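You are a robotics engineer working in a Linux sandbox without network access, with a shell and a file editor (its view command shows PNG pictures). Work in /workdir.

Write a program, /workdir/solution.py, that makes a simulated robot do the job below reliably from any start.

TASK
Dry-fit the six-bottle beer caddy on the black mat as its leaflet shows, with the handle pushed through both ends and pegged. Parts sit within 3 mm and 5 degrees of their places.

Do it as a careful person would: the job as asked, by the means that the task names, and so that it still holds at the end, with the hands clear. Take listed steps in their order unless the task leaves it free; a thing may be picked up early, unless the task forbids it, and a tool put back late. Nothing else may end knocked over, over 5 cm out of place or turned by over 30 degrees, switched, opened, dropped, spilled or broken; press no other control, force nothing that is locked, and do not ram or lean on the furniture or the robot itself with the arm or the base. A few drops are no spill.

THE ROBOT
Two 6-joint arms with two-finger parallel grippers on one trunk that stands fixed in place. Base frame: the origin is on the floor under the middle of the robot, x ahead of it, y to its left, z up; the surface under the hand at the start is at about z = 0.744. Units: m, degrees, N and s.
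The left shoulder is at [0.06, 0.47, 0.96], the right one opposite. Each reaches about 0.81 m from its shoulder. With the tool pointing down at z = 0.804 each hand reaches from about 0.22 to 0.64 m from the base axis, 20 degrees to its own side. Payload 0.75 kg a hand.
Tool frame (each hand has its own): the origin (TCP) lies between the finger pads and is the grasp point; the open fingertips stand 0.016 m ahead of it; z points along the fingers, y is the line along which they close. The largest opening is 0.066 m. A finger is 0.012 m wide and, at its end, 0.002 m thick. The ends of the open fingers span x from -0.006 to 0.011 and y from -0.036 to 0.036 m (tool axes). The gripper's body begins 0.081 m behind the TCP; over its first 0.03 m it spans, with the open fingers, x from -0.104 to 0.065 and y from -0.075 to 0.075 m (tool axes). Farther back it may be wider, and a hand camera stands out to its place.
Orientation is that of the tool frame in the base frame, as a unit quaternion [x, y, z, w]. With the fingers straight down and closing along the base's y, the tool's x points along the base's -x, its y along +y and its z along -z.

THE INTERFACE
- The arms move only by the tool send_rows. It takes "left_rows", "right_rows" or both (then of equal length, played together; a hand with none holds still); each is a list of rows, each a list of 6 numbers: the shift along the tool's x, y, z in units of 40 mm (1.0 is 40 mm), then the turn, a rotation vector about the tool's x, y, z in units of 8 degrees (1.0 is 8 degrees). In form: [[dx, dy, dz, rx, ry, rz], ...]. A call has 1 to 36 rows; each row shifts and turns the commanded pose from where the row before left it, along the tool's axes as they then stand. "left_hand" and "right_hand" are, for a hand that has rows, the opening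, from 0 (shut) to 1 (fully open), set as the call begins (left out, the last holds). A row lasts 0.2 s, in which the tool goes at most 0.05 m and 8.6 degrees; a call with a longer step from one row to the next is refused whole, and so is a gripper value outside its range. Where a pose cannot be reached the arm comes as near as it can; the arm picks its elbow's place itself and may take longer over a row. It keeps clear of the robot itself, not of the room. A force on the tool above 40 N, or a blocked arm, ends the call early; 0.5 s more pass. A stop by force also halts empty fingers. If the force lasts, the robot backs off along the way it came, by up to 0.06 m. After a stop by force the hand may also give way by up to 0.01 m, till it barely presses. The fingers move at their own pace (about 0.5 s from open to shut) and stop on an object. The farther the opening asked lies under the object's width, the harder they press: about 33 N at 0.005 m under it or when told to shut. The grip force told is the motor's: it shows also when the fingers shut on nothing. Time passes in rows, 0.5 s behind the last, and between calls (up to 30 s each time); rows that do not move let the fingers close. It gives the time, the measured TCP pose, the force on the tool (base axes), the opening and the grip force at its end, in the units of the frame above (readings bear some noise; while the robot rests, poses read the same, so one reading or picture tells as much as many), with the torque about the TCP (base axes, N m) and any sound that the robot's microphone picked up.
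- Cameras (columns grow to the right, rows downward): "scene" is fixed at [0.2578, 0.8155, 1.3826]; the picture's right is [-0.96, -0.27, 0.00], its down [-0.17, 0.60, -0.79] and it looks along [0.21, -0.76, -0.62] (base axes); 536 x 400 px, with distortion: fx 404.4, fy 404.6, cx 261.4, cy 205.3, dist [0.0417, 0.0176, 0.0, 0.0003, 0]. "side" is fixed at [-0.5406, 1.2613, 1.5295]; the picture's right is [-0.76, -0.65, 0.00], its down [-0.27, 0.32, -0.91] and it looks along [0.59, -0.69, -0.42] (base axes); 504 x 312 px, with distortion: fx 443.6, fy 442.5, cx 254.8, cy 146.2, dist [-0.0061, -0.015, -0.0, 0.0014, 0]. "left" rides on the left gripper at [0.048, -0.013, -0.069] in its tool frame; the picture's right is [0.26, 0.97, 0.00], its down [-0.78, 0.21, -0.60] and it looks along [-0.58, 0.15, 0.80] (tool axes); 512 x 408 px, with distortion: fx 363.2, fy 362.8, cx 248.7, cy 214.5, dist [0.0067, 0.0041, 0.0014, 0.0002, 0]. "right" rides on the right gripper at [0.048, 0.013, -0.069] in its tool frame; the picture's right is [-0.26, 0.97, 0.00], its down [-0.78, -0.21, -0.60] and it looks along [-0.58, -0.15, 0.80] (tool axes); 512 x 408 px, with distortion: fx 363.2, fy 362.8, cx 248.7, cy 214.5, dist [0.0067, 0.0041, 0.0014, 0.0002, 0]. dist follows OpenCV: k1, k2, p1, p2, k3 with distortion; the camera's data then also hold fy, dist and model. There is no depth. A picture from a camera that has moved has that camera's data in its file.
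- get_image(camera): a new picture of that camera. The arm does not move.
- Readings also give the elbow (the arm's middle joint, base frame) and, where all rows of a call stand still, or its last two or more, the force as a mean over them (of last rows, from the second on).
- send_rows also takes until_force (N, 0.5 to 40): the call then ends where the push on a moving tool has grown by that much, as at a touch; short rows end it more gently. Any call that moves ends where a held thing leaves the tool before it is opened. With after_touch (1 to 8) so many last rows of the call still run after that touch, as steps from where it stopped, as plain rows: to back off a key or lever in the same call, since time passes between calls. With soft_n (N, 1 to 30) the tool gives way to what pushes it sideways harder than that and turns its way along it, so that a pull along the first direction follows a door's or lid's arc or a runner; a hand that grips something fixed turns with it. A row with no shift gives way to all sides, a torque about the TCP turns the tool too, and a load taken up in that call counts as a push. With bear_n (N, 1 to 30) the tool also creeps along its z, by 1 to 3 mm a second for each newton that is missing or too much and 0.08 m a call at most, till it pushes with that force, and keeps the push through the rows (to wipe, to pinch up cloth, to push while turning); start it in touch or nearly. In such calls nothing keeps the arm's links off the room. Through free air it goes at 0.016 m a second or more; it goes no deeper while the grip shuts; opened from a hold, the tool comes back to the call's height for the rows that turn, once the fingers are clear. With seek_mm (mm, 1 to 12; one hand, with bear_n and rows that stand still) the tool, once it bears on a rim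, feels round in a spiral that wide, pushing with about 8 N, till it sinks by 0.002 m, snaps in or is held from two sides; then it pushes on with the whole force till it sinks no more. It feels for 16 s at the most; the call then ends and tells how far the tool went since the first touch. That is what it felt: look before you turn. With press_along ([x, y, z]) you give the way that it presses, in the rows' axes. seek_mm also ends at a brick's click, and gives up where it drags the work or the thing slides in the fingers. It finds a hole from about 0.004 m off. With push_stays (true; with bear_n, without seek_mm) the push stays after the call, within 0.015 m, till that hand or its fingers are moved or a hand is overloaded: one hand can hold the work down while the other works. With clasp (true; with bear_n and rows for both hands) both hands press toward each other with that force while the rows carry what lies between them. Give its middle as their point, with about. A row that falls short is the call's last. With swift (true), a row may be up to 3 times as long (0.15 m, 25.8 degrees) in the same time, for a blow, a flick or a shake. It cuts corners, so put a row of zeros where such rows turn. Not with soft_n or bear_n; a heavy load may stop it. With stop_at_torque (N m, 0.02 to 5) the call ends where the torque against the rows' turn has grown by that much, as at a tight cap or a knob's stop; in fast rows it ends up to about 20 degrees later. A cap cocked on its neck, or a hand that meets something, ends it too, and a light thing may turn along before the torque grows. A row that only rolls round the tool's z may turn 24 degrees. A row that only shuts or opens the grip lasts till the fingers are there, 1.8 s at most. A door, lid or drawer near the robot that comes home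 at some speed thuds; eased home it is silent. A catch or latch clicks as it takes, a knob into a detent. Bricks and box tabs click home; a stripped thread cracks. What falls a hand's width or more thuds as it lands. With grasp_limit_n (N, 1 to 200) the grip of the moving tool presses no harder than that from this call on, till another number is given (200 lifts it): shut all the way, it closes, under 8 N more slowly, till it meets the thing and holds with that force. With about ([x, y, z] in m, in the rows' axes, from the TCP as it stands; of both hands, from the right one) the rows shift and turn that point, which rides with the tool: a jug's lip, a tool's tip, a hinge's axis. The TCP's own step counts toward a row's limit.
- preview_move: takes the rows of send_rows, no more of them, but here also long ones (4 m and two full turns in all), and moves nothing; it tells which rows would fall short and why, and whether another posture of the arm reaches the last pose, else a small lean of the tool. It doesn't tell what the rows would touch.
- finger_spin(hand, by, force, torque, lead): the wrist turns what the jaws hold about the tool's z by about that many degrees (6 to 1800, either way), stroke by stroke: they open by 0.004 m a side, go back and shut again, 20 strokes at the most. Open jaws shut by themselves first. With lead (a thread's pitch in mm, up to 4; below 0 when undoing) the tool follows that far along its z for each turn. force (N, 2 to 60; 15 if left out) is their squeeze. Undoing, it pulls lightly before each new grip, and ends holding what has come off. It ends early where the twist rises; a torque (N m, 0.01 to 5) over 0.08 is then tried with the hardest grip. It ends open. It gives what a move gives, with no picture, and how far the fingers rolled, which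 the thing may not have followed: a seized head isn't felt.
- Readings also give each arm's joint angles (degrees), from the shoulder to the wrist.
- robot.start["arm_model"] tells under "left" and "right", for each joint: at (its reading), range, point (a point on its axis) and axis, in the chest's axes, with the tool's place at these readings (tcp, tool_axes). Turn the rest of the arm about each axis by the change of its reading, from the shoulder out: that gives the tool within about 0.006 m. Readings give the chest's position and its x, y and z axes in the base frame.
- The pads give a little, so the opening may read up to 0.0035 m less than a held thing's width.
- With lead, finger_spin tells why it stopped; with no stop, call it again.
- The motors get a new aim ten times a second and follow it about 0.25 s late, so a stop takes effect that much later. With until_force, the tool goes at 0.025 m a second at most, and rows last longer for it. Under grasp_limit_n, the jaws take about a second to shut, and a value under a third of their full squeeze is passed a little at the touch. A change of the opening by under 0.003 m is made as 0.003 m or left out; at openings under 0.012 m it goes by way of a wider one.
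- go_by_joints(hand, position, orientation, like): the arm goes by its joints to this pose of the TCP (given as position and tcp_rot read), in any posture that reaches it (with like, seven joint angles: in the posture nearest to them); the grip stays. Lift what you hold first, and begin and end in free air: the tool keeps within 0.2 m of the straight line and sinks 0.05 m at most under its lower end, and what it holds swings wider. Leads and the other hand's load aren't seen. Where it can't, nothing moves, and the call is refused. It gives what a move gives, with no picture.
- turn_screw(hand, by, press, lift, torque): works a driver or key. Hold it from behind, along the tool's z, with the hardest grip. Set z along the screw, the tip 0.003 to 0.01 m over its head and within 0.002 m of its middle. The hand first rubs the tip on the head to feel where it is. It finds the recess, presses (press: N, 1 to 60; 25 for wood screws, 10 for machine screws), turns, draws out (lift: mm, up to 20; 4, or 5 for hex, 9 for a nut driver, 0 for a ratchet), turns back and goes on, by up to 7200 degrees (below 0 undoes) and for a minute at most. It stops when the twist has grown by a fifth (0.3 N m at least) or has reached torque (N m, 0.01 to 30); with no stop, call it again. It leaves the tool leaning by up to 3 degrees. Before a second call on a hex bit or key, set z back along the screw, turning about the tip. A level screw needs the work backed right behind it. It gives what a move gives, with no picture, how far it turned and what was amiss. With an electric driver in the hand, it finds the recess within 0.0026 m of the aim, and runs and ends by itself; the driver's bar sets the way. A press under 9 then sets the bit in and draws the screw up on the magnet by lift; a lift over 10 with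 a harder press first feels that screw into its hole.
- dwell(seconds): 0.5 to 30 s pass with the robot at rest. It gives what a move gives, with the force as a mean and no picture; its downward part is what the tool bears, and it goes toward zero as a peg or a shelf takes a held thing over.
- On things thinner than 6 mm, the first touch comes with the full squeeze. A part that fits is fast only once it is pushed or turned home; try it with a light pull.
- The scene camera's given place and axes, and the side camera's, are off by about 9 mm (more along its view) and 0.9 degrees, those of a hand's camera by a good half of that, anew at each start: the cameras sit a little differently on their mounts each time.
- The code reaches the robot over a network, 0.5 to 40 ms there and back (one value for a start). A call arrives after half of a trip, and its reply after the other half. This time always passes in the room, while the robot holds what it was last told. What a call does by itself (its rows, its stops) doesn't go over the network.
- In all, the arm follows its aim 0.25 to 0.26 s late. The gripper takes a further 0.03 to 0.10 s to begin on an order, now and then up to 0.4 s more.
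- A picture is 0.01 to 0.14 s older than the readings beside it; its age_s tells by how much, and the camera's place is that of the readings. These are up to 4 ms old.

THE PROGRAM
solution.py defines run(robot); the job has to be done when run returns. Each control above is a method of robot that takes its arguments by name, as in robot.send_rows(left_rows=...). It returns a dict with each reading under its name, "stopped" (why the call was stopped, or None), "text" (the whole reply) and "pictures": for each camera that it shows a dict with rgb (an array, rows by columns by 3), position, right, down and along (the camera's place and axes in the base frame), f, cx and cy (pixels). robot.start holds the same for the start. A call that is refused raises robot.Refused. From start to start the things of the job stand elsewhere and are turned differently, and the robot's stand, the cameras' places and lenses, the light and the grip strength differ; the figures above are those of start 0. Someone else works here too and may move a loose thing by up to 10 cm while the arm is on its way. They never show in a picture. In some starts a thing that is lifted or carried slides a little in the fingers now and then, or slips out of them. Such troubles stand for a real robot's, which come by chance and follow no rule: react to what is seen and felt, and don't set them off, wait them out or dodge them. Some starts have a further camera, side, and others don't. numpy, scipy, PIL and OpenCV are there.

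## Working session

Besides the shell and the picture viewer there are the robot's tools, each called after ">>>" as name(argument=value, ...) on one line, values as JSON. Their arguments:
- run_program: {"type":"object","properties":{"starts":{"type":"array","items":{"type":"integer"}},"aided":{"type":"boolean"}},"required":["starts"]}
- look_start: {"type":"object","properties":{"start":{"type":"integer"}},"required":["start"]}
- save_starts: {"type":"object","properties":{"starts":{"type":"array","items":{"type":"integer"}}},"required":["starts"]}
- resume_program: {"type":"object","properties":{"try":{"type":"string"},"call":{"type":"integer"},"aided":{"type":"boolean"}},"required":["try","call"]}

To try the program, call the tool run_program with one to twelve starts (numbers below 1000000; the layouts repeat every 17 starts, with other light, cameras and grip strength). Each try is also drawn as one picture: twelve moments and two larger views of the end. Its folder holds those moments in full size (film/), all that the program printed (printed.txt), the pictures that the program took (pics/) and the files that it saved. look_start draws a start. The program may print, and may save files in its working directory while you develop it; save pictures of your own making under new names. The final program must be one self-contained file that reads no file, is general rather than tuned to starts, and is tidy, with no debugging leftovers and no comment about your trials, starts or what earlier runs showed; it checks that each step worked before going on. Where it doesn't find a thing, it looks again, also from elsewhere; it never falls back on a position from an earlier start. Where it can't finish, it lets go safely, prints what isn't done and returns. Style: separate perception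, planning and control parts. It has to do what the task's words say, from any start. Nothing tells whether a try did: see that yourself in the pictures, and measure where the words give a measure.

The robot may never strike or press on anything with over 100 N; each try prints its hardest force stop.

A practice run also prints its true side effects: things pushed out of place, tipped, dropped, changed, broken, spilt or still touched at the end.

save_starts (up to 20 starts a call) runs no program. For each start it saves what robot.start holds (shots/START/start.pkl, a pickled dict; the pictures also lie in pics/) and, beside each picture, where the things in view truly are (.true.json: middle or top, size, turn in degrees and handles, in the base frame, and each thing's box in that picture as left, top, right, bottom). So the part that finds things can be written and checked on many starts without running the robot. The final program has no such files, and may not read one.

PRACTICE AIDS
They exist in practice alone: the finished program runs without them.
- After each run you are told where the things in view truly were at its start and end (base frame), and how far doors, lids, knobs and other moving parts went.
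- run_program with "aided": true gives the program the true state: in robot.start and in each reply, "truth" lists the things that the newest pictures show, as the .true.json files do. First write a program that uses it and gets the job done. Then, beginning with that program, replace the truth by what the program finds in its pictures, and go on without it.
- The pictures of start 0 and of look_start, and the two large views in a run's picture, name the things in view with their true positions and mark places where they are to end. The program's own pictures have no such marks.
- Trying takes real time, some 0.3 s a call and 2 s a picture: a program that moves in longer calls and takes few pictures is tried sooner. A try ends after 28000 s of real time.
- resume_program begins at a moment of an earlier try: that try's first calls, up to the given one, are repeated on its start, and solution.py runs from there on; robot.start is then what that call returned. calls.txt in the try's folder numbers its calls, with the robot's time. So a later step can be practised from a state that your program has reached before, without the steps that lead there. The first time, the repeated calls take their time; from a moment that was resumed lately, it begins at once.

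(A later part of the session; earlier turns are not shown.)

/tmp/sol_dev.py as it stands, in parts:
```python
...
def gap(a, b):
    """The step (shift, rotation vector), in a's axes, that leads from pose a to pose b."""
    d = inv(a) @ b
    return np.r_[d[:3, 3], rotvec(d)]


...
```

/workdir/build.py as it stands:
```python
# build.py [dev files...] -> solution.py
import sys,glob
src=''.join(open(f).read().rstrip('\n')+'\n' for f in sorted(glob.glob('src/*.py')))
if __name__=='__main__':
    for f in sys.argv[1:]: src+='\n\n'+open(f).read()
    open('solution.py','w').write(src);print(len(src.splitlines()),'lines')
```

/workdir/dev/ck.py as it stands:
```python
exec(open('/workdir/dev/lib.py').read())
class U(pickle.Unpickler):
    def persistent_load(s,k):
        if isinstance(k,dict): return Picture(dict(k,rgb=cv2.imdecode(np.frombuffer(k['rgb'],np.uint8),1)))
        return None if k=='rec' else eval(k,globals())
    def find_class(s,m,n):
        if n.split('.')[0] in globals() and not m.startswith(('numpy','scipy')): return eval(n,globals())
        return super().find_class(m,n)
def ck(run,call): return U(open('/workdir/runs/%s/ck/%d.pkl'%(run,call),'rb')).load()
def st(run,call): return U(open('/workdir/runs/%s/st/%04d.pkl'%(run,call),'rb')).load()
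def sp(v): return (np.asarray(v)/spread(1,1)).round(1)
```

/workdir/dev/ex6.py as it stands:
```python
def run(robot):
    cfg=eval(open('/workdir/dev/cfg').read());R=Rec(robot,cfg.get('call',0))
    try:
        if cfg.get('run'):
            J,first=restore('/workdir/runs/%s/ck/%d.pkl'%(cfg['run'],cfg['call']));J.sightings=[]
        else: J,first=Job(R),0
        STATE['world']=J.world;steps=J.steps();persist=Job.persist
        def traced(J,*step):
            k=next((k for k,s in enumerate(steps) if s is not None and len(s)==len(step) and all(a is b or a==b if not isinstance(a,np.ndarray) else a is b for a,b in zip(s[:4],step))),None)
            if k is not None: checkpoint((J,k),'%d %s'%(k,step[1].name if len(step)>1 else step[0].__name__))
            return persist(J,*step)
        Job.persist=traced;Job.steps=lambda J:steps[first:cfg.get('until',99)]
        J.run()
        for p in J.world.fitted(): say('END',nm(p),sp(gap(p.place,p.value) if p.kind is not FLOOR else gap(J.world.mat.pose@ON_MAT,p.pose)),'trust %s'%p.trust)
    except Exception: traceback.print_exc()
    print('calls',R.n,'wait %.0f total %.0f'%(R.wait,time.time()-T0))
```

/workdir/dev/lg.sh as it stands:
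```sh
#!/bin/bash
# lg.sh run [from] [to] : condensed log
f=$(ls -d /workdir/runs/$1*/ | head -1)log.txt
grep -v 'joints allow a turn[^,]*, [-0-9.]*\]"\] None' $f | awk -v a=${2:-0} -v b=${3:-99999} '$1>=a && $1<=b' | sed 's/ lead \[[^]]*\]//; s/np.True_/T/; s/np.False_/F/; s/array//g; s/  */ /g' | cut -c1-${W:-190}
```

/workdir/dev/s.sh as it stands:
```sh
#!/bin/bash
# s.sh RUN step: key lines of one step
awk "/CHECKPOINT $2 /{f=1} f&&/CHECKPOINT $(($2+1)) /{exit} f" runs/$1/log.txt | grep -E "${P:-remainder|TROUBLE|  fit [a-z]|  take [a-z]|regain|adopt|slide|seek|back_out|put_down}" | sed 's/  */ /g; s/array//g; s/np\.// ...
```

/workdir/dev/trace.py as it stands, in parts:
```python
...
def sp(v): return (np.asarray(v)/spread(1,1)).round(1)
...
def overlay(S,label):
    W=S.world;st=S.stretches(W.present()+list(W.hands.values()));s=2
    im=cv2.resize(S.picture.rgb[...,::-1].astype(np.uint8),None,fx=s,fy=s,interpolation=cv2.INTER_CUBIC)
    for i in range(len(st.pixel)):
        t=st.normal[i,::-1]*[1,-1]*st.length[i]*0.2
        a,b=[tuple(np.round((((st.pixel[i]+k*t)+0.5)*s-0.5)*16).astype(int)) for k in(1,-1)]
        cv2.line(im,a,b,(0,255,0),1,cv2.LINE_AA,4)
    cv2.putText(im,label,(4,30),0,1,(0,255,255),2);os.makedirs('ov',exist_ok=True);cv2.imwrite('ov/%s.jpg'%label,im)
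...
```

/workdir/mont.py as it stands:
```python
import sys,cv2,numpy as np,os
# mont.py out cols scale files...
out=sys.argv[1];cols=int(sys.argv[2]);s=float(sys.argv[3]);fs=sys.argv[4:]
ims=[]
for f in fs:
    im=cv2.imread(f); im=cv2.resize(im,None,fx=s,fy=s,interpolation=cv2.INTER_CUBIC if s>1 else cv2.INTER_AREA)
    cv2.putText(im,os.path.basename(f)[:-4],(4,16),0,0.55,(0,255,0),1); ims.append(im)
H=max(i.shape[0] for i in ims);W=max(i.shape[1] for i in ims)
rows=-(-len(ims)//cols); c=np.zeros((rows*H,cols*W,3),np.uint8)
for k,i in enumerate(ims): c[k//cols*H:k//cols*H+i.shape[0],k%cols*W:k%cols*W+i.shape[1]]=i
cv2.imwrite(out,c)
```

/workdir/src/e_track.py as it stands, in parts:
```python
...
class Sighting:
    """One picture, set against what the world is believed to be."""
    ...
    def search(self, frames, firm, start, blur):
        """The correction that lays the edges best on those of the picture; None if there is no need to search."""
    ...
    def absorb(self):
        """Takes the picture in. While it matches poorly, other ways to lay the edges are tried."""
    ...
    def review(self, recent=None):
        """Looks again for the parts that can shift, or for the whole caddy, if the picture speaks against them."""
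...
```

```bash
cd /workdir; cat > dev/t_ov.py <<'E'
import sys
exec(open('/workdir/dev/ck.py').read())
src=open('/workdir/dev/trace.py').read()
import re
print(re.search(r'def overlay.*?\n(?=\S)',src,re.S).group(0)[:900])
E
python3 dev/t_ov.py; W=200 dev/lg.sh 064_start219 373 400 | grep -v "travel\|glide" | cut -c1-200 | head -24
```

```text
def overlay(S,label):
    W=S.world;st=S.stretches(W.present()+list(W.hands.values()));s=2
    im=cv2.resize(S.picture.rgb[...,::-1].astype(np.uint8),None,fx=s,fy=s,interpolation=cv2.INTER_CUBIC)
    for i in range(len(st.pixel)):
        t=st.normal[i,::-1]*[1,-1]*st.length[i]*0.2
        a,b=[tuple(np.round((((st.pixel[i]+k*t)+0.5)*s-0.5)*16).astype(int)) for k in(1,-1)]
        cv2.line(im,a,b,(0,255,0),1,cv2.LINE_AA,4)
    cv2.putText(im,label,(4,30),0,1,(0,255,255),2);os.makedirs('ov',exist_ok=True);cv2.imwrite('ov/%s.jpg'%label,im)

 373 755 look -> left floor0 95/0.57 end_panel1 1116/0.50
 373 755 fit -> (([-1.1, -0.3, 0.2, 0.7, 0.2, 0.2]), 'floor', ([-0.1, -2. , 0.8, 0.3, 0.1, -4.3]))
 373 755 inspect red_slat1 trust [0. 0.05]
 373 755 best -> right promise 1.38
 376 759 look -> right floor0 532/0.35 end_panel0 485/0.51 end_panel1 459/0.51 long_divider0 917/0.76 short_divider0 410/0.71 short_divider1 625/0.69 red_slat1 854/0.55 pale_slat0 459/0.38 pale_slat1 
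 376 759 inspect -> trust [3. 0.11]
 376 759 adopt -> ('red_slat1', T, ([-0.7, -0.2, 0.3, 1.4, 0.1, -0. ]))
 376 759 CHECKPOINT 10 red slat 376
 376 765 plan -> [('left', 3.5)]
 376 765 take red_slat0 left c[0. 0. 0.] tilt 36 head -77 q[ 27. 32. 114. 73. 28. -36.] cost 3.5
 378 770 look -> left floor0 836/0.64 end_panel1 668/0.38 red_slat0 611/0.84 red_slat1 105/0.22! pale_slat0 89/0.44 pale_slat1 360/0.55 top_rail0 183/0.64
 380 773 look -> left floor0 594/0.57 red_slat0 867/0.68 top_rail0 477/0.78
 381 773 settle [-0.2 0.6 -0.4 -0.2 0.1 0.3]
 381 773 settle -> [-0.2 0.6 -0.4 -0.2 0.1 0.3]
 382 773 take -> [ 0.1 -0. 0.7 0. -0. -0. ]
 383 777 plan -> [('left', 5.3)]
 383 777 fit red_slat0 fitting 2.7 left c[0. 1. 0.] tilt 90 head -12 q[ 64. 56. 84. -121. 67. 57.] cost 5.3
 384 780 TEXT ['stopped in row 5 (left hand): the held thing left the tool; the commanded pose is now the measured one'] stopped in row 5 (left hand): the held thing left the tool; the commanded pose 
 385 781 send TROUBLE the red slat slipped out of the left hand
 385 781 fit TROUBLE the red slat slipped out of the left hand
 385 781 recover 
 386 781 grip -> left F [ 2. -1. -1.] w 7.9
 386 782 best -> left promise 0.11
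 388 784 regain -> ('peg0', False)
```

```bash
cd /workdir; cat > dev/t_ov.py <<'E'
import sys,re,os
exec(open('/workdir/dev/ck.py').read())
exec(re.search(r'def overlay.*?\n(?=\S)',open('/workdir/dev/trace.py').read(),re.S).group(0))
os.chdir('/workdir/v')
for a in sys.argv[1:]:
    run,call=a.split(':')
    w,name,pic,recent=st(run,int(call)); last=recent.pose
    s=Sighting(w,name,pic);s.absorb();s.review(recent); print(a,sp(gap(last,recent.pose)))
    overlay(s,call)
E
python3 dev/t_ov.py 064_start219:364 064_start212:566;  python3 mont.py v/a.png 2 0.75 runs/064_start219/ov/0364_left.jpg v/ov/364.jpg runs/064_start212/ov/0566_left.jpg v/ov/566.jpg;  W=200 dev/lg.sh 064_start212 565 575 | grep -v "travel\|glide" | cut -c1-200
```

```text
064_start219:364 [-0.7  0.3 -9.2 -0.  -4.4 -0.2]
064_start212:566 [-0.  0.  0. -0. -0. -0.]
 566 1048 regain -> ('handle0', False)
 566 1049 look -> left end_panel0 880/0.57 red_slat1 178/0.61 pale_slat0 94/0.59 pale_slat2 110/0.62 top_rail0 247/0.62 handle0 270/-0.06! | inhand [-0.4 0.6 -3.6 1.9 -2.7 -0.1]
 566 1049 remainder -> 2.6 of 5.0 astray 2.0 off [ 2.6 0.9 -1.7 0.1 0.1 -0.1]
 566 1049 stroke -> True
 567 1050 grip -> right F [-17. -9. -4.] w 47.1
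 569 1054 regain -> ('end_panel0', True)
 569 1055 regain -> ('floor0', True)
 569 1055 look -> left end_panel0 919/0.57 red_slat1 178/0.57 pale_slat0 94/0.60 pale_slat2 110/0.64 top_rail0 269/0.57 handle0 312/0.72
 569 1055 fit -> (([111.1, 2.6, -1.3, 0.4, 1.1, 0.8]), 'floor', ([ 1.1, -2.4, 0.6, 0.2, 0. , -4. ]))
 569 1055 plan -> [('right', 3.1)]
 569 1055 take handle0 right c[-78. 0. -0.] tilt 91 head 19 q[ 52. 38. 90. -134. 49. 57.] cost 3.1
 574 1062 look -> right end_panel1 672/0.50 short_divider1 100/0.55 red_slat1 124/0.79 pale_slat2 83/0.79 top_rail0 308/0.71 handle0 294/0.66
```

View /workdir/v/a.png

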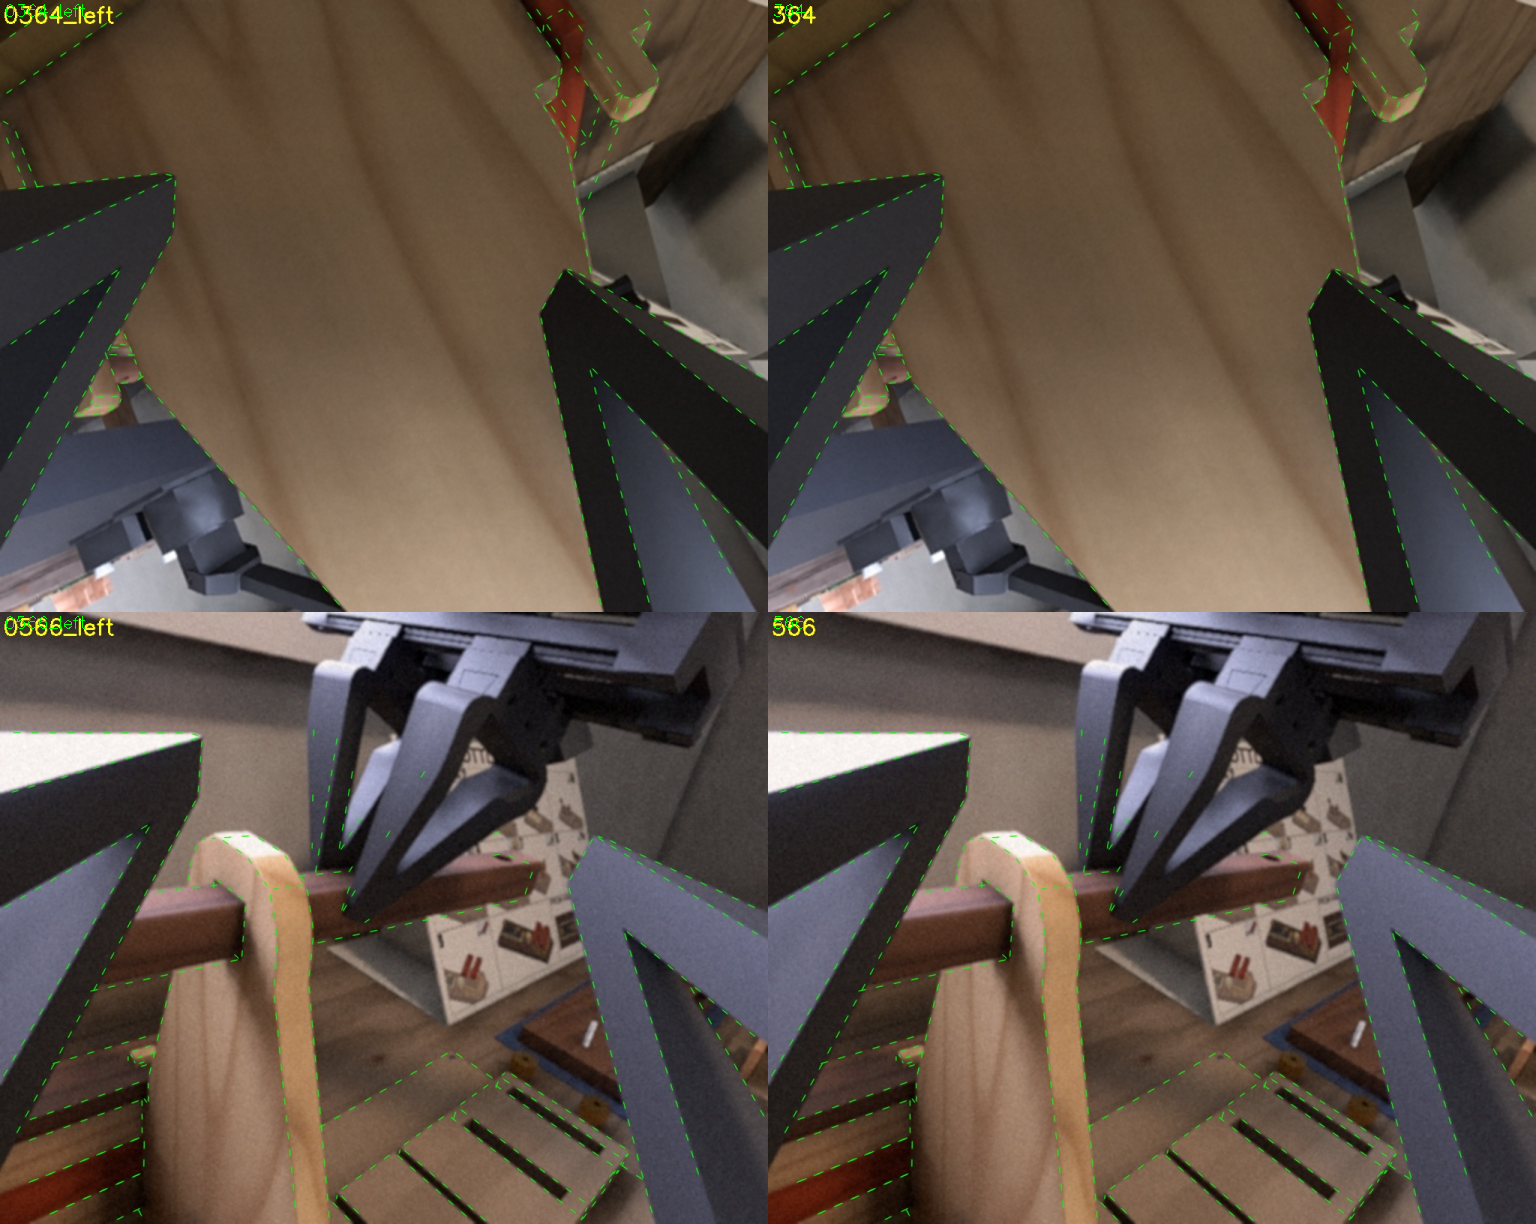

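```bash
cd /workdir; cp -r src src_bak_ctx20; cat dev/cfg; python3 build.py dev/trace.py dev/ex6.py
```

```text
dict()
3686 lines
```

>>> run_program(starts=[222,223,224,225,226,227,228,229,230,231])

```text
start 222: the program ran to its end; ended at 1443 s after 773 calls; force stops 0; side effects: none; picture: runs/065_start222/film.png
truly, at the start (base frame, m): caddy floor middle [0.552, -0.002, 0.751], turned -90.0 degrees; end panel middle [0.505, -0.332, 0.874], turned 0.0 degrees; pale slat middle [0.419, 0.395, 0.763], turned 0.0 degrees; red slat middle [0.419, 0.226, 0.763], turned 0.0 degrees; pale slat middle [0.419, 0.311, 0.763], turned 0.0 degrees; top rail middle [0.354, -0.009, 0.757], turned -90.0 degrees; short divider middle [0.505, -0.207, 0.781], turned 0.0 degrees; handle peg middle [0.552, 0.271, 0.77], turned 124.0 degrees; end panel middle [0.505, -0.396, 0.874], turned 0.0 degrees; pale slat middle [0.419, 0.353, 0.763], turned 0.0 degrees; red slat middle [0.419, 0.185, 0.763], turned 0.0 degrees; pale slat middle [0.647, 0.291, 0.753], turned -90.0 degrees; top rail middle [0.412, -0.002, 0.757], turned -90.0 degrees; short divider middle [0.505, -0.267, 0.781], turned 0.0 degrees; handle peg middle [0.576, 0.362, 0.77], turned -61.0 degrees; long divider middle [0.335, -0.293, 0.786], turned -90.0 degrees
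truly, at the end (base frame, m): caddy floor middle [0.551, -0.001, 0.751], turned -94.0 degrees; end panel middle [0.544, -0.113, 0.872], turned -4.0 degrees; pale slat middle [0.475, 0.004, 0.837], turned 87.0 degrees; red slat middle [0.475, 0.004, 0.811], turned 87.0 degrees; pale slat middle [0.475, 0.003, 0.785], turned 87.0 degrees; top rail middle [0.467, 0.004, 0.855], turned -94.0 degrees; short divider middle [0.548, -0.037, 0.795], turned -4.0 degrees; handle peg middle [0.544, -0.127, 0.984], turned 69.0 degrees; end panel middle [0.558, 0.111, 0.872], turned 176.0 degrees; pale slat middle [0.627, -0.005, 0.837], turned 87.0 degrees; red slat middle [0.627, -0.005, 0.811], turned 87.0 degrees; pale slat middle [0.627, -0.006, 0.785], turned -93.0 degrees; top rail middle [0.636, -0.006, 0.855], turned -93.0 degrees; short divider middle [0.553, 0.035, 0.795], turned 177.0 degrees; handle peg middle [0.558, 0.126, 0.984], turned 177.0 degrees; long divider middle [0.551, 0.0, 0.792], turned 86.0 degrees
Trouble: the pale slat has shifted too far in the fingers
Trouble: the top rail slipped out of the right hand
The caddy is assembled.
calls 773 wait 646 total 1423

start 223: the program ran to its end; ended at 1461 s after 762 calls; force stops 0; side effects: none; picture: runs/065_start223/film.png
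truly, at the start (base frame, m): caddy floor middle [0.552, -0.002, 0.751], turned -90.0 degrees; end panel middle [0.505, -0.332, 0.874], turned 0.0 degrees; pale slat middle [0.419, 0.395, 0.763], turned 0.0 degrees; red slat middle [0.419, 0.227, 0.763], turned 0.0 degrees; pale slat middle [0.419, 0.311, 0.763], turned 0.0 degrees; top rail middle [0.35, -0.002, 0.757], turned -90.0 degrees; short divider middle [0.505, -0.207, 0.781], turned 0.0 degrees; handle peg middle [0.466, 0.426, 0.766], turned 120.0 degrees; end panel middle [0.505, -0.395, 0.874], turned 0.0 degrees; pale slat middle [0.419, 0.353, 0.763], turned 0.0 degrees; red slat middle [0.419, 0.185, 0.763], turned 0.0 degrees; pale slat middle [0.419, 0.269, 0.763], turned 0.0 degrees; top rail middle [0.413, -0.002, 0.757], turned -88.0 degrees; short divider middle [0.505, -0.267, 0.781], turned 0.0 degrees; handle peg middle [0.676, 0.163, 0.766], turned -28.0 degrees; long divider middle [0.335, -0.292, 0.786], turned -90.0 degrees
truly, at the end (base frame, m): caddy floor middle [0.551, -0.002, 0.751], turned -94.0 degrees; end panel middle [0.544, -0.114, 0.872], turned -4.0 degrees; pale slat middle [0.475, 0.003, 0.837], turned -94.0 degrees; red slat middle [0.475, 0.003, 0.811], turned 86.0 degrees; pale slat middle [0.475, 0.003, 0.785], turned 86.0 degrees; top rail middle [0.467, 0.004, 0.855], turned -94.0 degrees; short divider middle [0.549, -0.037, 0.795], turned -4.0 degrees; handle peg middle [0.543, -0.129, 0.984], turned -139.0 degrees; end panel middle [0.559, 0.11, 0.872], turned 176.0 degrees; pale slat middle [0.627, -0.007, 0.837], turned 86.0 degrees; red slat middle [0.627, -0.007, 0.811], turned 86.0 degrees; pale slat middle [0.627, -0.007, 0.785], turned 86.0 degrees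; top rail middle [0.636, -0.007, 0.855], turned -94.0 degrees; short divider middle [0.554, 0.034, 0.795], turned -3.0 degrees; handle peg middle [0.559, 0.124, 0.984], turned -83.0 degrees; long divider middle [0.551, -0.002, 0.792], turned 86.0 degrees
Trouble: the peg has shifted too far in the fingers
Trouble: the left hand is not where it was sent
The caddy is assembled.
calls 762 wait 673 total 1442

start 224: the program ran to its end; ended at 1531 s after 815 calls; force stops 0; side effects: none; picture: runs/065_start224/film.png
truly, at the start (base frame, m): caddy floor middle [0.545, 0.002, 0.751], turned -89.0 degrees; end panel middle [0.505, -0.332, 0.874], turned 0.0 degrees; pale slat middle [0.419, 0.395, 0.763], turned 0.0 degrees; red slat middle [0.421, 0.227, 0.763], turned 0.0 degrees; pale slat middle [0.419, 0.311, 0.763], turned 0.0 degrees; top rail middle [0.35, -0.002, 0.757], turned -90.0 degrees; short divider middle [0.505, -0.207, 0.781], turned 0.0 degrees; handle peg middle [0.658, 0.246, 0.766], turned 27.0 degrees; end panel middle [0.505, -0.395, 0.874], turned 0.0 degrees; pale slat middle [0.419, 0.353, 0.763], turned 0.0 degrees; red slat middle [0.419, 0.185, 0.763], turned 0.0 degrees; pale slat middle [0.419, 0.269, 0.763], turned 0.0 degrees; top rail middle [0.412, -0.002, 0.757], turned -90.0 degrees; short divider middle [0.505, -0.267, 0.781], turned 0.0 degrees; handle peg middle [0.657, 0.293, 0.766], turned -161.0 degrees; long divider middle [0.335, -0.292, 0.786], turned -90.0 degrees
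truly, at the end (base frame, m): caddy floor middle [0.551, -0.002, 0.751], turned -93.0 degrees; end panel middle [0.544, -0.114, 0.872], turned -3.0 degrees; pale slat middle [0.475, 0.003, 0.837], turned 87.0 degrees; red slat middle [0.475, 0.003, 0.811], turned 87.0 degrees; pale slat middle [0.475, 0.003, 0.785], turned 87.0 degrees; top rail middle [0.467, 0.003, 0.855], turned -94.0 degrees; short divider middle [0.548, -0.038, 0.795], turned -3.0 degrees; handle peg middle [0.542, -0.128, 0.984], turned -71.0 degrees; end panel middle [0.557, 0.11, 0.872], turned 177.0 degrees; pale slat middle [0.627, -0.006, 0.837], turned 87.0 degrees; red slat middle [0.627, -0.006, 0.811], turned 87.0 degrees; pale slat middle [0.627, -0.007, 0.785], turned -93.0 degrees; top rail middle [0.635, -0.007, 0.855], turned -93.0 degrees; short divider middle [0.553, 0.034, 0.795], turned -3.0 degrees; handle peg middle [0.558, 0.125, 0.984], turned 177.0 degrees; long divider middle [0.551, -0.001, 0.792], turned 87.0 degrees
The caddy is assembled.
calls 815 wait 707 total 1428

start 225: the program ran to its end; ended at 1510 s after 792 calls; force stops 0; side effects: none; picture: runs/065_start225/film.png
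truly, at the start (base frame, m): caddy floor middle [0.552, -0.002, 0.751], turned -90.0 degrees; end panel middle [0.505, -0.332, 0.874], turned 0.0 degrees; pale slat middle [0.419, 0.395, 0.763], turned 0.0 degrees; red slat middle [0.419, 0.226, 0.763], turned 0.0 degrees; pale slat middle [0.419, 0.311, 0.763], turned 0.0 degrees; top rail middle [0.35, -0.002, 0.757], turned -90.0 degrees; short divider middle [0.505, -0.207, 0.781], turned 0.0 degrees; handle peg middle [0.567, 0.271, 0.772], turned -176.0 degrees; end panel middle [0.505, -0.396, 0.874], turned 0.0 degrees; pale slat middle [0.419, 0.353, 0.763], turned 0.0 degrees; red slat middle [0.419, 0.185, 0.763], turned 0.0 degrees; pale slat middle [0.419, 0.269, 0.763], turned 0.0 degrees; top rail middle [0.412, -0.002, 0.757], turned -90.0 degrees; short divider middle [0.505, -0.267, 0.781], turned 0.0 degrees; handle peg middle [0.59, 0.177, 0.77], turned 119.0 degrees; long divider middle [0.335, -0.293, 0.786], turned -90.0 degrees
truly, at the end (base frame, m): caddy floor middle [0.55, -0.004, 0.751], turned -94.0 degrees; end panel middle [0.542, -0.115, 0.872], turned -4.0 degrees; pale slat middle [0.474, 0.002, 0.837], turned -94.0 degrees; red slat middle [0.474, 0.002, 0.811], turned 86.0 degrees; pale slat middle [0.474, 0.002, 0.785], turned 86.0 degrees; top rail middle [0.465, 0.003, 0.855], turned -94.0 degrees; short divider middle [0.547, -0.039, 0.795], turned -4.0 degrees; handle peg middle [0.542, -0.131, 0.984], turned -175.0 degrees; end panel middle [0.558, 0.108, 0.872], turned 176.0 degrees; pale slat middle [0.626, -0.008, 0.837], turned 86.0 degrees; red slat middle [0.626, -0.008, 0.811], turned 86.0 degrees; pale slat middle [0.626, -0.009, 0.785], turned 86.0 degrees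; top rail middle [0.634, -0.009, 0.855], turned -94.0 degrees; short divider middle [0.552, 0.033, 0.795], turned 176.0 degrees; handle peg middle [0.559, 0.123, 0.984], turned 123.0 degrees; long divider middle [0.55, -0.003, 0.792], turned 86.0 degrees
Not done: one peg sits 3.0 mm and 2.0 degrees off
calls 792 wait 678 total 1429

start 226: the program ran to its end; ended at 1594 s after 874 calls; force stops 0; side effects: none; picture: runs/065_start226/film.png
truly, at the start (base frame, m): caddy floor middle [0.551, 0.001, 0.751], turned -87.0 degrees; end panel middle [0.505, -0.332, 0.874], turned 0.0 degrees; pale slat middle [0.644, 0.365, 0.753], turned -91.0 degrees; red slat middle [0.419, 0.226, 0.763], turned 0.0 degrees; pale slat middle [0.419, 0.311, 0.763], turned 0.0 degrees; top rail middle [0.35, -0.002, 0.757], turned -90.0 degrees; short divider middle [0.505, -0.207, 0.781], turned 0.0 degrees; handle peg middle [0.569, 0.306, 0.77], turned -54.0 degrees; end panel middle [0.505, -0.396, 0.874], turned 0.0 degrees; pale slat middle [0.419, 0.353, 0.763], turned 0.0 degrees; red slat middle [0.419, 0.185, 0.763], turned 0.0 degrees; pale slat middle [0.419, 0.269, 0.763], turned 0.0 degrees; top rail middle [0.412, -0.002, 0.757], turned -90.0 degrees; short divider middle [0.505, -0.267, 0.781], turned 0.0 degrees; handle peg middle [0.545, 0.386, 0.77], turned -37.0 degrees; long divider middle [0.335, -0.293, 0.786], turned -90.0 degrees
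truly, at the end (base frame, m): caddy floor middle [0.552, -0.004, 0.751], turned -94.0 degrees; end panel middle [0.546, -0.116, 0.872], turned -4.0 degrees; pale slat middle [0.476, 0.002, 0.837], turned -93.0 degrees; red slat middle [0.476, 0.002, 0.811], turned 87.0 degrees; pale slat middle [0.477, 0.002, 0.785], turned 87.0 degrees; top rail middle [0.468, 0.002, 0.856], turned -93.0 degrees; short divider middle [0.549, -0.039, 0.795], turned -4.0 degrees; handle peg middle [0.561, 0.124, 0.985], turned -35.0 degrees; end panel middle [0.559, 0.109, 0.872], turned 176.0 degrees; pale slat middle [0.628, -0.008, 0.837], turned 87.0 degrees; red slat middle [0.628, -0.008, 0.811], turned 87.0 degrees; pale slat middle [0.628, -0.008, 0.785], turned 87.0 degrees; top rail middle [0.637, -0.009, 0.856], turned -93.0 degrees; short divider middle [0.554, 0.033, 0.795], turned -4.0 degrees; handle peg middle [0.545, -0.13, 0.985], turned 24.0 degrees; long divider middle [0.552, -0.003, 0.792], turned 86.0 degrees
Trouble: the pale slat has stuck
Trouble: the handle does not sit in its place
The caddy is assembled.
calls 874 wait 736 total 1479

start 227: the program ran to its end; ended at 675 s after 325 calls; force stops 0; side effects: none; picture: runs/065_start227/film.png
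truly, at the start (base frame, m): caddy floor middle [0.552, -0.002, 0.751], turned -90.0 degrees; end panel middle [0.505, -0.332, 0.874], turned 0.0 degrees; pale slat middle [0.419, 0.395, 0.763], turned 0.0 degrees; red slat middle [0.419, 0.227, 0.763], turned 0.0 degrees; pale slat middle [0.4, 0.437, 0.753], turned 172.0 degrees; top rail middle [0.35, -0.002, 0.757], turned -90.0 degrees; short divider middle [0.505, -0.207, 0.781], turned 0.0 degrees; handle peg middle [0.626, 0.247, 0.766], turned 103.0 degrees; end panel middle [0.505, -0.395, 0.874], turned 0.0 degrees; pale slat middle [0.419, 0.353, 0.763], turned 0.0 degrees; red slat middle [0.419, 0.185, 0.763], turned 0.0 degrees; pale slat middle [0.419, 0.269, 0.763], turned 0.0 degrees; top rail middle [0.412, -0.002, 0.757], turned -90.0 degrees; short divider middle [0.505, -0.267, 0.781], turned 0.0 degrees; handle peg middle [0.567, 0.217, 0.772], turned -151.0 degrees; long divider middle [0.335, -0.292, 0.786], turned -90.0 degrees
truly, at the end (base frame, m): caddy floor middle [0.552, -0.003, 0.751], turned -94.0 degrees; end panel middle [0.545, -0.115, 0.872], turned -4.0 degrees; pale slat middle [0.419, 0.395, 0.763], turned 0.0 degrees; red slat middle [0.419, 0.227, 0.763], turned 0.0 degrees; pale slat middle [0.4, 0.437, 0.753], turned 172.0 degrees; top rail middle [0.35, -0.002, 0.757], turned -90.0 degrees; short divider middle [0.55, -0.04, 0.795], turned -4.0 degrees; handle peg middle [0.626, 0.247, 0.766], turned 103.0 degrees; end panel middle [0.559, 0.109, 0.872], turned 176.0 degrees; pale slat middle [0.419, 0.353, 0.763], turned 0.0 degrees; red slat middle [0.419, 0.185, 0.763], turned 0.0 degrees; pale slat middle [0.38, -0.064, 0.757], turned -91.0 degrees; top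 rail middle [0.413, -0.002, 0.757], turned -89.0 degrees; short divider middle [0.554, 0.031, 0.795], turned 177.0 degrees; handle peg middle [0.567, 0.217, 0.772], turned -151.0 degrees; long divider middle [0.552, -0.004, 0.792], turned -94.0 degrees
Trouble: the pale slat is not where it was
Trouble: the pale slat is not where it was
Trouble: the pale slat is not where it was
Trouble: the pale slat is not where it was
Trouble: the pale slat is not where it was
Trouble: the pale slat is not where it was
Trouble: the pale slat is not where it was
Trouble: the pale slat is not where it was
Trouble: the pale slat is not where it was
Trouble: the pale slat is not where it was
Trouble: the pale slat is not where it was
Trouble: the pale slat is not where it was
Trouble: the pale slat is not where it was
Trouble: the pale slat is not where it was
Giving up: too many tries have failed
Not done: one red slat is not fitted; one red slat is not fitted; one pale slat is not fitted; one pale slat is not fitted; one pale slat is not fitted; one pale slat is not fitted; one top rail is not fitted; one top rail is not fitted; one handle is not fitted; one peg is not fitted; one peg is not fitted
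calls 325 wait 259 total 750

start 228: the program ran to its end; ended at 1339 s after 696 calls; force stops 0; side effects: none; picture: runs/065_start228/film.png
truly, at the start (base frame, m): caddy floor middle [0.552, -0.002, 0.751], turned -90.0 degrees; end panel middle [0.505, -0.332, 0.874], turned 0.0 degrees; pale slat middle [0.419, 0.395, 0.763], turned 0.0 degrees; red slat middle [0.419, 0.226, 0.763], turned 0.0 degrees; pale slat middle [0.419, 0.311, 0.763], turned 0.0 degrees; top rail middle [0.35, -0.002, 0.757], turned -90.0 degrees; short divider middle [0.505, -0.207, 0.781], turned 0.0 degrees; handle peg middle [0.588, 0.36, 0.77], turned -61.0 degrees; end panel middle [0.505, -0.396, 0.874], turned 0.0 degrees; pale slat middle [0.419, 0.353, 0.763], turned 0.0 degrees; red slat middle [0.419, 0.185, 0.763], turned 0.0 degrees; pale slat middle [0.419, 0.269, 0.763], turned 0.0 degrees; top rail middle [0.412, -0.002, 0.757], turned -90.0 degrees; short divider middle [0.505, -0.267, 0.781], turned 0.0 degrees; handle peg middle [0.635, 0.262, 0.766], turned -172.0 degrees; long divider middle [0.335, -0.293, 0.786], turned -90.0 degrees
truly, at the end (base frame, m): caddy floor middle [0.552, -0.003, 0.751], turned -94.0 degrees; end panel middle [0.546, -0.115, 0.872], turned -4.0 degrees; pale slat middle [0.477, 0.002, 0.837], turned 86.0 degrees; red slat middle [0.477, 0.002, 0.811], turned 87.0 degrees; pale slat middle [0.477, 0.002, 0.785], turned 86.0 degrees; top rail middle [0.468, 0.002, 0.855], turned -93.0 degrees; short divider middle [0.55, -0.039, 0.795], turned -4.0 degrees; handle peg middle [0.56, 0.122, 0.984], turned -178.0 degrees; end panel middle [0.559, 0.109, 0.872], turned 176.0 degrees; pale slat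 middle [0.628, -0.007, 0.837], turned 86.0 degrees; red slat middle [0.628, -0.008, 0.811], turned 87.0 degrees; pale slat middle [0.628, -0.008, 0.785], turned 86.0 degrees; top rail middle [0.637, -0.009, 0.855], turned -93.0 degrees; short divider middle [0.554, 0.033, 0.795], turned 177.0 degrees; handle peg middle [0.544, -0.132, 0.984], turned 97.0 degrees; long divider middle [0.552, -0.003, 0.792], turned 86.0 degrees
The caddy is assembled.
calls 696 wait 616 total 1351

start 229: the program ran to its end; ended at 1381 s after 722 calls; force stops 0; side effects: none; picture: runs/065_start229/film.png
truly, at the start (base frame, m): caddy floor middle [0.552, -0.002, 0.751], turned -90.0 degrees; end panel middle [0.505, -0.332, 0.874], turned 0.0 degrees; pale slat middle [0.419, 0.395, 0.763], turned 0.0 degrees; red slat middle [0.419, 0.226, 0.763], turned 0.0 degrees; pale slat middle [0.419, 0.311, 0.763], turned 0.0 degrees; top rail middle [0.35, -0.002, 0.757], turned -90.0 degrees; short divider middle [0.505, -0.207, 0.781], turned 0.0 degrees; handle peg middle [0.465, 0.165, 0.765], turned -91.0 degrees; end panel middle [0.505, -0.396, 0.874], turned 0.0 degrees; pale slat middle [0.419, 0.353, 0.763], turned 0.0 degrees; red slat middle [0.419, 0.185, 0.763], turned 0.0 degrees; pale slat middle [0.419, 0.269, 0.763], turned 0.0 degrees; top rail middle [0.41, -0.004, 0.757], turned -91.0 degrees; short divider middle [0.505, -0.267, 0.781], turned 0.0 degrees; handle peg middle [0.594, 0.372, 0.77], turned 114.0 degrees; long divider middle [0.335, -0.293, 0.786], turned -90.0 degrees
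truly, at the end (base frame, m): caddy floor middle [0.551, -0.003, 0.751], turned -93.0 degrees; end panel middle [0.545, -0.115, 0.872], turned -3.0 degrees; pale slat middle [0.475, 0.002, 0.837], turned 87.0 degrees; red slat middle [0.627, -0.007, 0.811], turned 87.0 degrees; pale slat middle [0.475, 0.002, 0.785], turned 87.0 degrees; top rail middle [0.467, 0.002, 0.855], turned -93.0 degrees; short divider middle [0.549, -0.038, 0.795], turned -3.0 degrees; end panel middle [0.558, 0.109, 0.872], turned 177.0 degrees; pale slat middle [0.627, -0.007, 0.837], turned 87.0 degrees; red slat middle [0.475, 0.002, 0.811], turned -93.0 degrees; pale slat middle [0.627, -0.007, 0.785], turned 87.0 degrees; top rail middle [0.636, -0.008, 0.855], turned -93.0 degrees; short divider middle [0.554, 0.033, 0.795], turned 177.0 degrees; handle peg middle [0.558, 0.123, 0.984], turned 2.0 degrees; long divider middle [0.551, -0.002, 0.792], turned 87.0 degrees; handle bar middle [0.551, -0.004, 0.975], turned -93.0 degrees
The caddy is assembled.
calls 722 wait 622 total 1297

start 230: the program ran to its end; ended at 1291 s after 692 calls; force stops 0; side effects: none; picture: runs/065_start230/film.png
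truly, at the start (base frame, m): caddy floor middle [0.552, -0.002, 0.751], turned -90.0 degrees; end panel middle [0.505, -0.332, 0.874], turned 0.0 degrees; pale slat middle [0.419, 0.395, 0.763], turned 0.0 degrees; red slat middle [0.419, 0.226, 0.763], turned 0.0 degrees; pale slat middle [0.419, 0.311, 0.763], turned 0.0 degrees; top rail middle [0.35, -0.002, 0.757], turned -90.0 degrees; short divider middle [0.505, -0.207, 0.781], turned 0.0 degrees; handle peg middle [0.584, 0.298, 0.772], turned 129.0 degrees; end panel middle [0.505, -0.396, 0.874], turned 0.0 degrees; pale slat middle [0.419, 0.353, 0.763], turned 0.0 degrees; red slat middle [0.481, 0.159, 0.754], turned 180.0 degrees; pale slat middle [0.419, 0.269, 0.763], turned 0.0 degrees; top rail middle [0.412, -0.002, 0.757], turned -90.0 degrees; short divider middle [0.505, -0.267, 0.781], turned 0.0 degrees; handle peg middle [0.265, 0.201, 0.766], turned -52.0 degrees; long divider middle [0.335, -0.293, 0.786], turned -90.0 degrees
truly, at the end (base frame, m): caddy floor middle [0.553, -0.004, 0.751], turned -93.0 degrees; end panel middle [0.547, -0.115, 0.872], turned -3.0 degrees; pale slat middle [0.477, 0.002, 0.837], turned 87.0 degrees; red slat middle [0.478, 0.002, 0.811], turned -93.0 degrees; pale slat middle [0.478, 0.001, 0.785], turned 86.0 degrees; top rail middle [0.47, 0.002, 0.855], turned -93.0 degrees; short divider middle [0.552, -0.039, 0.795], turned -4.0 degrees; handle peg middle [0.561, 0.123, 0.984], turned 140.0 degrees; end panel middle [0.56, 0.109, 0.872], turned 177.0 degrees; pale slat middle [0.63, -0.007, 0.837], turned 86.0 degrees; red slat middle [0.629, -0.007, 0.811], turned 87.0 degrees; pale slat middle [0.629, -0.008, 0.785], turned 87.0 degrees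; top rail middle [0.638, -0.008, 0.855], turned -93.0 degrees; short divider middle [0.556, 0.033, 0.795], turned -4.0 degrees; handle peg middle [0.545, -0.13, 0.984], turned -64.0 degrees; long divider middle [0.554, -0.003, 0.792], turned -93.0 degrees
The caddy is assembled.
calls 692 wait 593 total 1238

start 231: the program ran to its end; ended at 1367 s after 710 calls; force stops 0; side effects: none; picture: runs/065_start231/film.png
truly, at the start (base frame, m): caddy floor middle [0.552, -0.002, 0.751], turned -90.0 degrees; end panel middle [0.505, -0.332, 0.874], turned 0.0 degrees; pale slat middle [0.419, 0.395, 0.763], turned 0.0 degrees; red slat middle [0.419, 0.226, 0.763], turned 0.0 degrees; pale slat middle [0.419, 0.311, 0.763], turned 0.0 degrees; top rail middle [0.347, -0.002, 0.757], turned -90.0 degrees; short divider middle [0.505, -0.207, 0.781], turned 0.0 degrees; handle peg middle [0.522, 0.423, 0.766], turned 19.0 degrees; end panel middle [0.505, -0.396, 0.874], turned 0.0 degrees; pale slat middle [0.419, 0.353, 0.763], turned 0.0 degrees; red slat middle [0.419, 0.185, 0.763], turned 0.0 degrees; pale slat middle [0.419, 0.269, 0.763], turned 0.0 degrees; top rail middle [0.406, 0.002, 0.757], turned -85.0 degrees; short divider middle [0.505, -0.267, 0.781], turned 0.0 degrees; handle peg middle [0.639, 0.206, 0.766], turned -126.0 degrees; long divider middle [0.335, -0.293, 0.786], turned -90.0 degrees
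truly, at the end (base frame, m): caddy floor middle [0.552, -0.003, 0.751], turned -94.0 degrees; end panel middle [0.545, -0.115, 0.872], turned -4.0 degrees; pale slat middle [0.476, 0.003, 0.837], turned 86.0 degrees; red slat middle [0.476, 0.002, 0.811], turned 87.0 degrees; pale slat middle [0.476, 0.002, 0.785], turned 87.0 degrees; top rail middle [0.468, 0.003, 0.856], turned -93.0 degrees; short divider middle [0.55, -0.039, 0.795], turned -4.0 degrees; handle peg middle [0.544, -0.129, 0.984], turned 98.0 degrees; end panel middle [0.559, 0.109, 0.872], turned 176.0 degrees; pale slat middle [0.628, -0.007, 0.837], turned 86.0 degrees; red slat middle [0.628, -0.007, 0.811], turned 86.0 degrees; pale slat middle [0.628, -0.008, 0.785], turned 86.0 degrees; top rail middle [0.636, -0.008, 0.856], turned -94.0 degrees; short divider middle [0.554, 0.033, 0.795], turned -3.0 degrees; handle peg middle [0.559, 0.124, 0.985], turned 175.0 degrees; long divider middle [0.552, -0.002, 0.792], turned 86.0 degrees
Trouble: the peg is not where it was
The caddy is assembled.
calls 710 wait 593 total 1364
```

```bash
cd /workdir; W=210 P="look ->|TROUBLE|  take [a-z]|regain|adopt|seek|sweep|inspect|plan" dev/s.sh 065_start227 7 | head -40
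```

```text
 250 619 plan -> [('left', 0.5), ('right', 16.1)]
 253 622 look -> left red_slat0 847/0.69 red_slat1 960/0.70 pale_slat0 649/0.87 pale_slat2 378/0.64 top_rail0 179/0.65
 255 625 regain slide True pale_slat0 [-62. 0.1 -0.1 -0. 0. 0. ]
 255 625 look -> left red_slat0 178/0.31 red_slat1 696/0.64 pale_slat0 832/0.87
 258 628 plan -> [('left', 0.0), ('right', 16.1)]
 261 633 regain -> ('pale_slat0', False)
 261 634 look -> right floor0 131/0.45 end_panel1 924/0.44 long_divider0 339/0.63 short_divider1 295/0.62 red_slat0 80/0.58 pale_slat0 540/0.00! pale_slat1 159/0.64 pale_slat2 122/0.69 pale_slat3 149/0.59 | inh
 261 634 approach TROUBLE the pale slat is not where it was
 261 634 take TROUBLE the pale slat is not where it was
 262 636 look -> left pale_slat0 840/0.35 | inhand [ 24.5 0.3 119.1 -147.9 2.2 -101.5]
 262 639 plan -> [('left', 0.0), ('right', 16.1)]
 265 646 regain -> ('pale_slat0', False)
 265 646 look -> right end_panel1 169/0.47 pale_slat0 565/0.00! | inhand [ 24.5 0.3 119. -147.9 2.2 -101.5]
 265 646 approach TROUBLE the pale slat is not where it was
 265 646 take TROUBLE the pale slat is not where it was
 266 649 look -> left pale_slat0 853/0.40 | inhand [ 23.6 0.2 119.3 148.6 -1.9 100.9]
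 266 650 plan -> [('left', 0.0), ('right', 16.2)]
 269 654 regain -> ('pale_slat0', False)
 269 655 look -> right end_panel1 355/0.47 pale_slat0 539/0.00! pale_slat1 64/0.55 pale_slat2 173/0.55 pale_slat3 139/0.59 | inhand [ 23.6 0.2 119.3 148.6 -1.9 100.9]
 269 655 approach TROUBLE the pale slat is not where it was
 269 655 take TROUBLE the pale slat is not where it was
 270 657 look -> left pale_slat0 823/0.44 | inhand [ 23.1 0.2 117.3 145.2 -1.2 106. ]
 270 659 plan -> [('left', 0.0), ('right', 16.3)]
 273 662 regain -> ('pale_slat0', False)
 273 663 look -> right end_panel1 74/0.74 pale_slat0 553/0.00! | inhand [ 38.2 0.2 113.3 151.7 -1.2 96.2]
 273 663 approach TROUBLE the pale slat is not where it was
 273 663 take TROUBLE the pale slat is not where it was
 274 664 look -> left pale_slat0 1172/0.49 | inhand [ 37.1 0.4 113.7 150.5 -0.7 97.7]
 274 665 plan -> [('left', 0.0), ('right', 16.2)]
 278 669 regain -> ('pale_slat0', False)
 278 669 look -> right floor0 204/0.57 end_panel1 1013/0.44 long_divider0 250/0.56 short_divider1 284/0.62 red_slat0 420/0.60 red_slat1 434/0.58 pale_slat0 509/0.00! pale_slat1 130/0.62 pale_slat2 265/0.60 pale
 278 669 approach TROUBLE the pale slat is not where it was
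 278 669 take TROUBLE the pale slat is not where it was
 279 671 regain -> ('long_divider0', False)
 279 671 look -> left end_panel0 807/0.67 long_divider0 98/0.33! pale_slat0 1125/0.49 handle0 90/0.71 | inhand [-44.5 0.5 108.5 89.6 -0.4 155.5]
 279 672 plan -> [('left', 0.0), ('right', 16.1)]
 282 675 regain -> ('pale_slat0', True)
 282 676 look -> right floor0 630/0.60 end_panel0 774/0.51 end_panel1 749/0.44 long_divider0 352/0.60 short_divider0 407/0.61 short_divider1 373/0.54 red_slat0 233/0.61 red_slat1 250/0.48 pale_slat0 347/0.36 pa
 282 677 plan -> [('left', 0.0), ('right', 16.2)]
 285 681 regain -> ('pale_slat0', False)
```

```bash
cd /workdir; R=runs/065_start227; W=200 dev/lg.sh 065_start227 250 261 | grep -v "travel" | cut -c1-170; python3 mont.py v/a.png 3 0.7 $R/ov/0253_left.jpg $R/ov/0255_left.jpg $R/ov/0261_right.jpg $R/ov/0262_left.jpg $R/ov/0265_right.jpg $R/ov/0274_left.jpg
```

```text
 250 615 look -> right floor0 437/0.63 end_panel0 695/0.50 end_panel1 814/0.45 long_divider0 487/0.66 short_divider0 535/0.68 short_divider1 611/0.59 pale_slat0 90/0.59 p
 250 615 fit -> (([ 0. , 0.3, -0.3, 0.1, -0.3, 0.3]), 'floor', ([ 2.1, -0.7, 0.6, 0.2, 0. , -3.6]))
 250 615 adopt -> ('short_divider1', T, ([ 0. , 0.3, -0.3, 0.1, -0.3, 0.3]))
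 250 615 CHECKPOINT 7 pale slat 250
 250 619 plan -> [('left', 0.5), ('right', 16.1)]
 250 619 take pale_slat0 left c[ 0. -0. 7.] tilt 7 head 2 q[ 32. 26. 112. -7. 36. -143.] cost 0.5
 253 622 look -> left red_slat0 847/0.69 red_slat1 960/0.70 pale_slat0 649/0.87 pale_slat2 378/0.64 top_rail0 179/0.65
 254 623 glide -> left err [-0.5 -0.9 -1.2] 0.2 F [-7. 5. 4.] w 19.7
 255 625 regain slide True pale_slat0 [-62. 0.1 -0.1 -0. 0. 0. ]
 255 625 look -> left red_slat0 178/0.31 red_slat1 696/0.64 pale_slat0 832/0.87
 256 626 glide -> left err [1.1 0.6 0.4] 0.3 F [ 8. -6. -7.] w 19.7
 256 626 settle [-1.2 0.7 0.4 -0.3 -0.1 -0. ]
 256 626 settle -> [-1.2 0.7 0.4 -0.3 -0.1 -0. ]
 257 627 take -> [ 0.9 -0. -0.3 0. 0.1 -0. ]
 258 627 glide -> left err [ 0. -1. -0.1] 0.4 F [ 1. -1. -10.] w 10.8
 258 628 plan -> [('left', 0.0), ('right', 16.1)]
 259 630 take pale_slat0 right c[-118. 0. -13.] tilt 41 head 71 q[53. 7. 89. 16. 46. -7.] cost 16.1
 261 633 regain -> ('pale_slat0', False)
 261 634 look -> right floor0 131/0.45 end_panel1 924/0.44 long_divider0 339/0.63 short_divider1 295/0.62 red_slat0 80/0.58 pale_slat0 540/0.00! pale_slat1 159/0.64 pale_
 261 634 approach TROUBLE the pale slat is not where it was
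 261 634 take TROUBLE the pale slat is not where it was
 261 634 recover 
```

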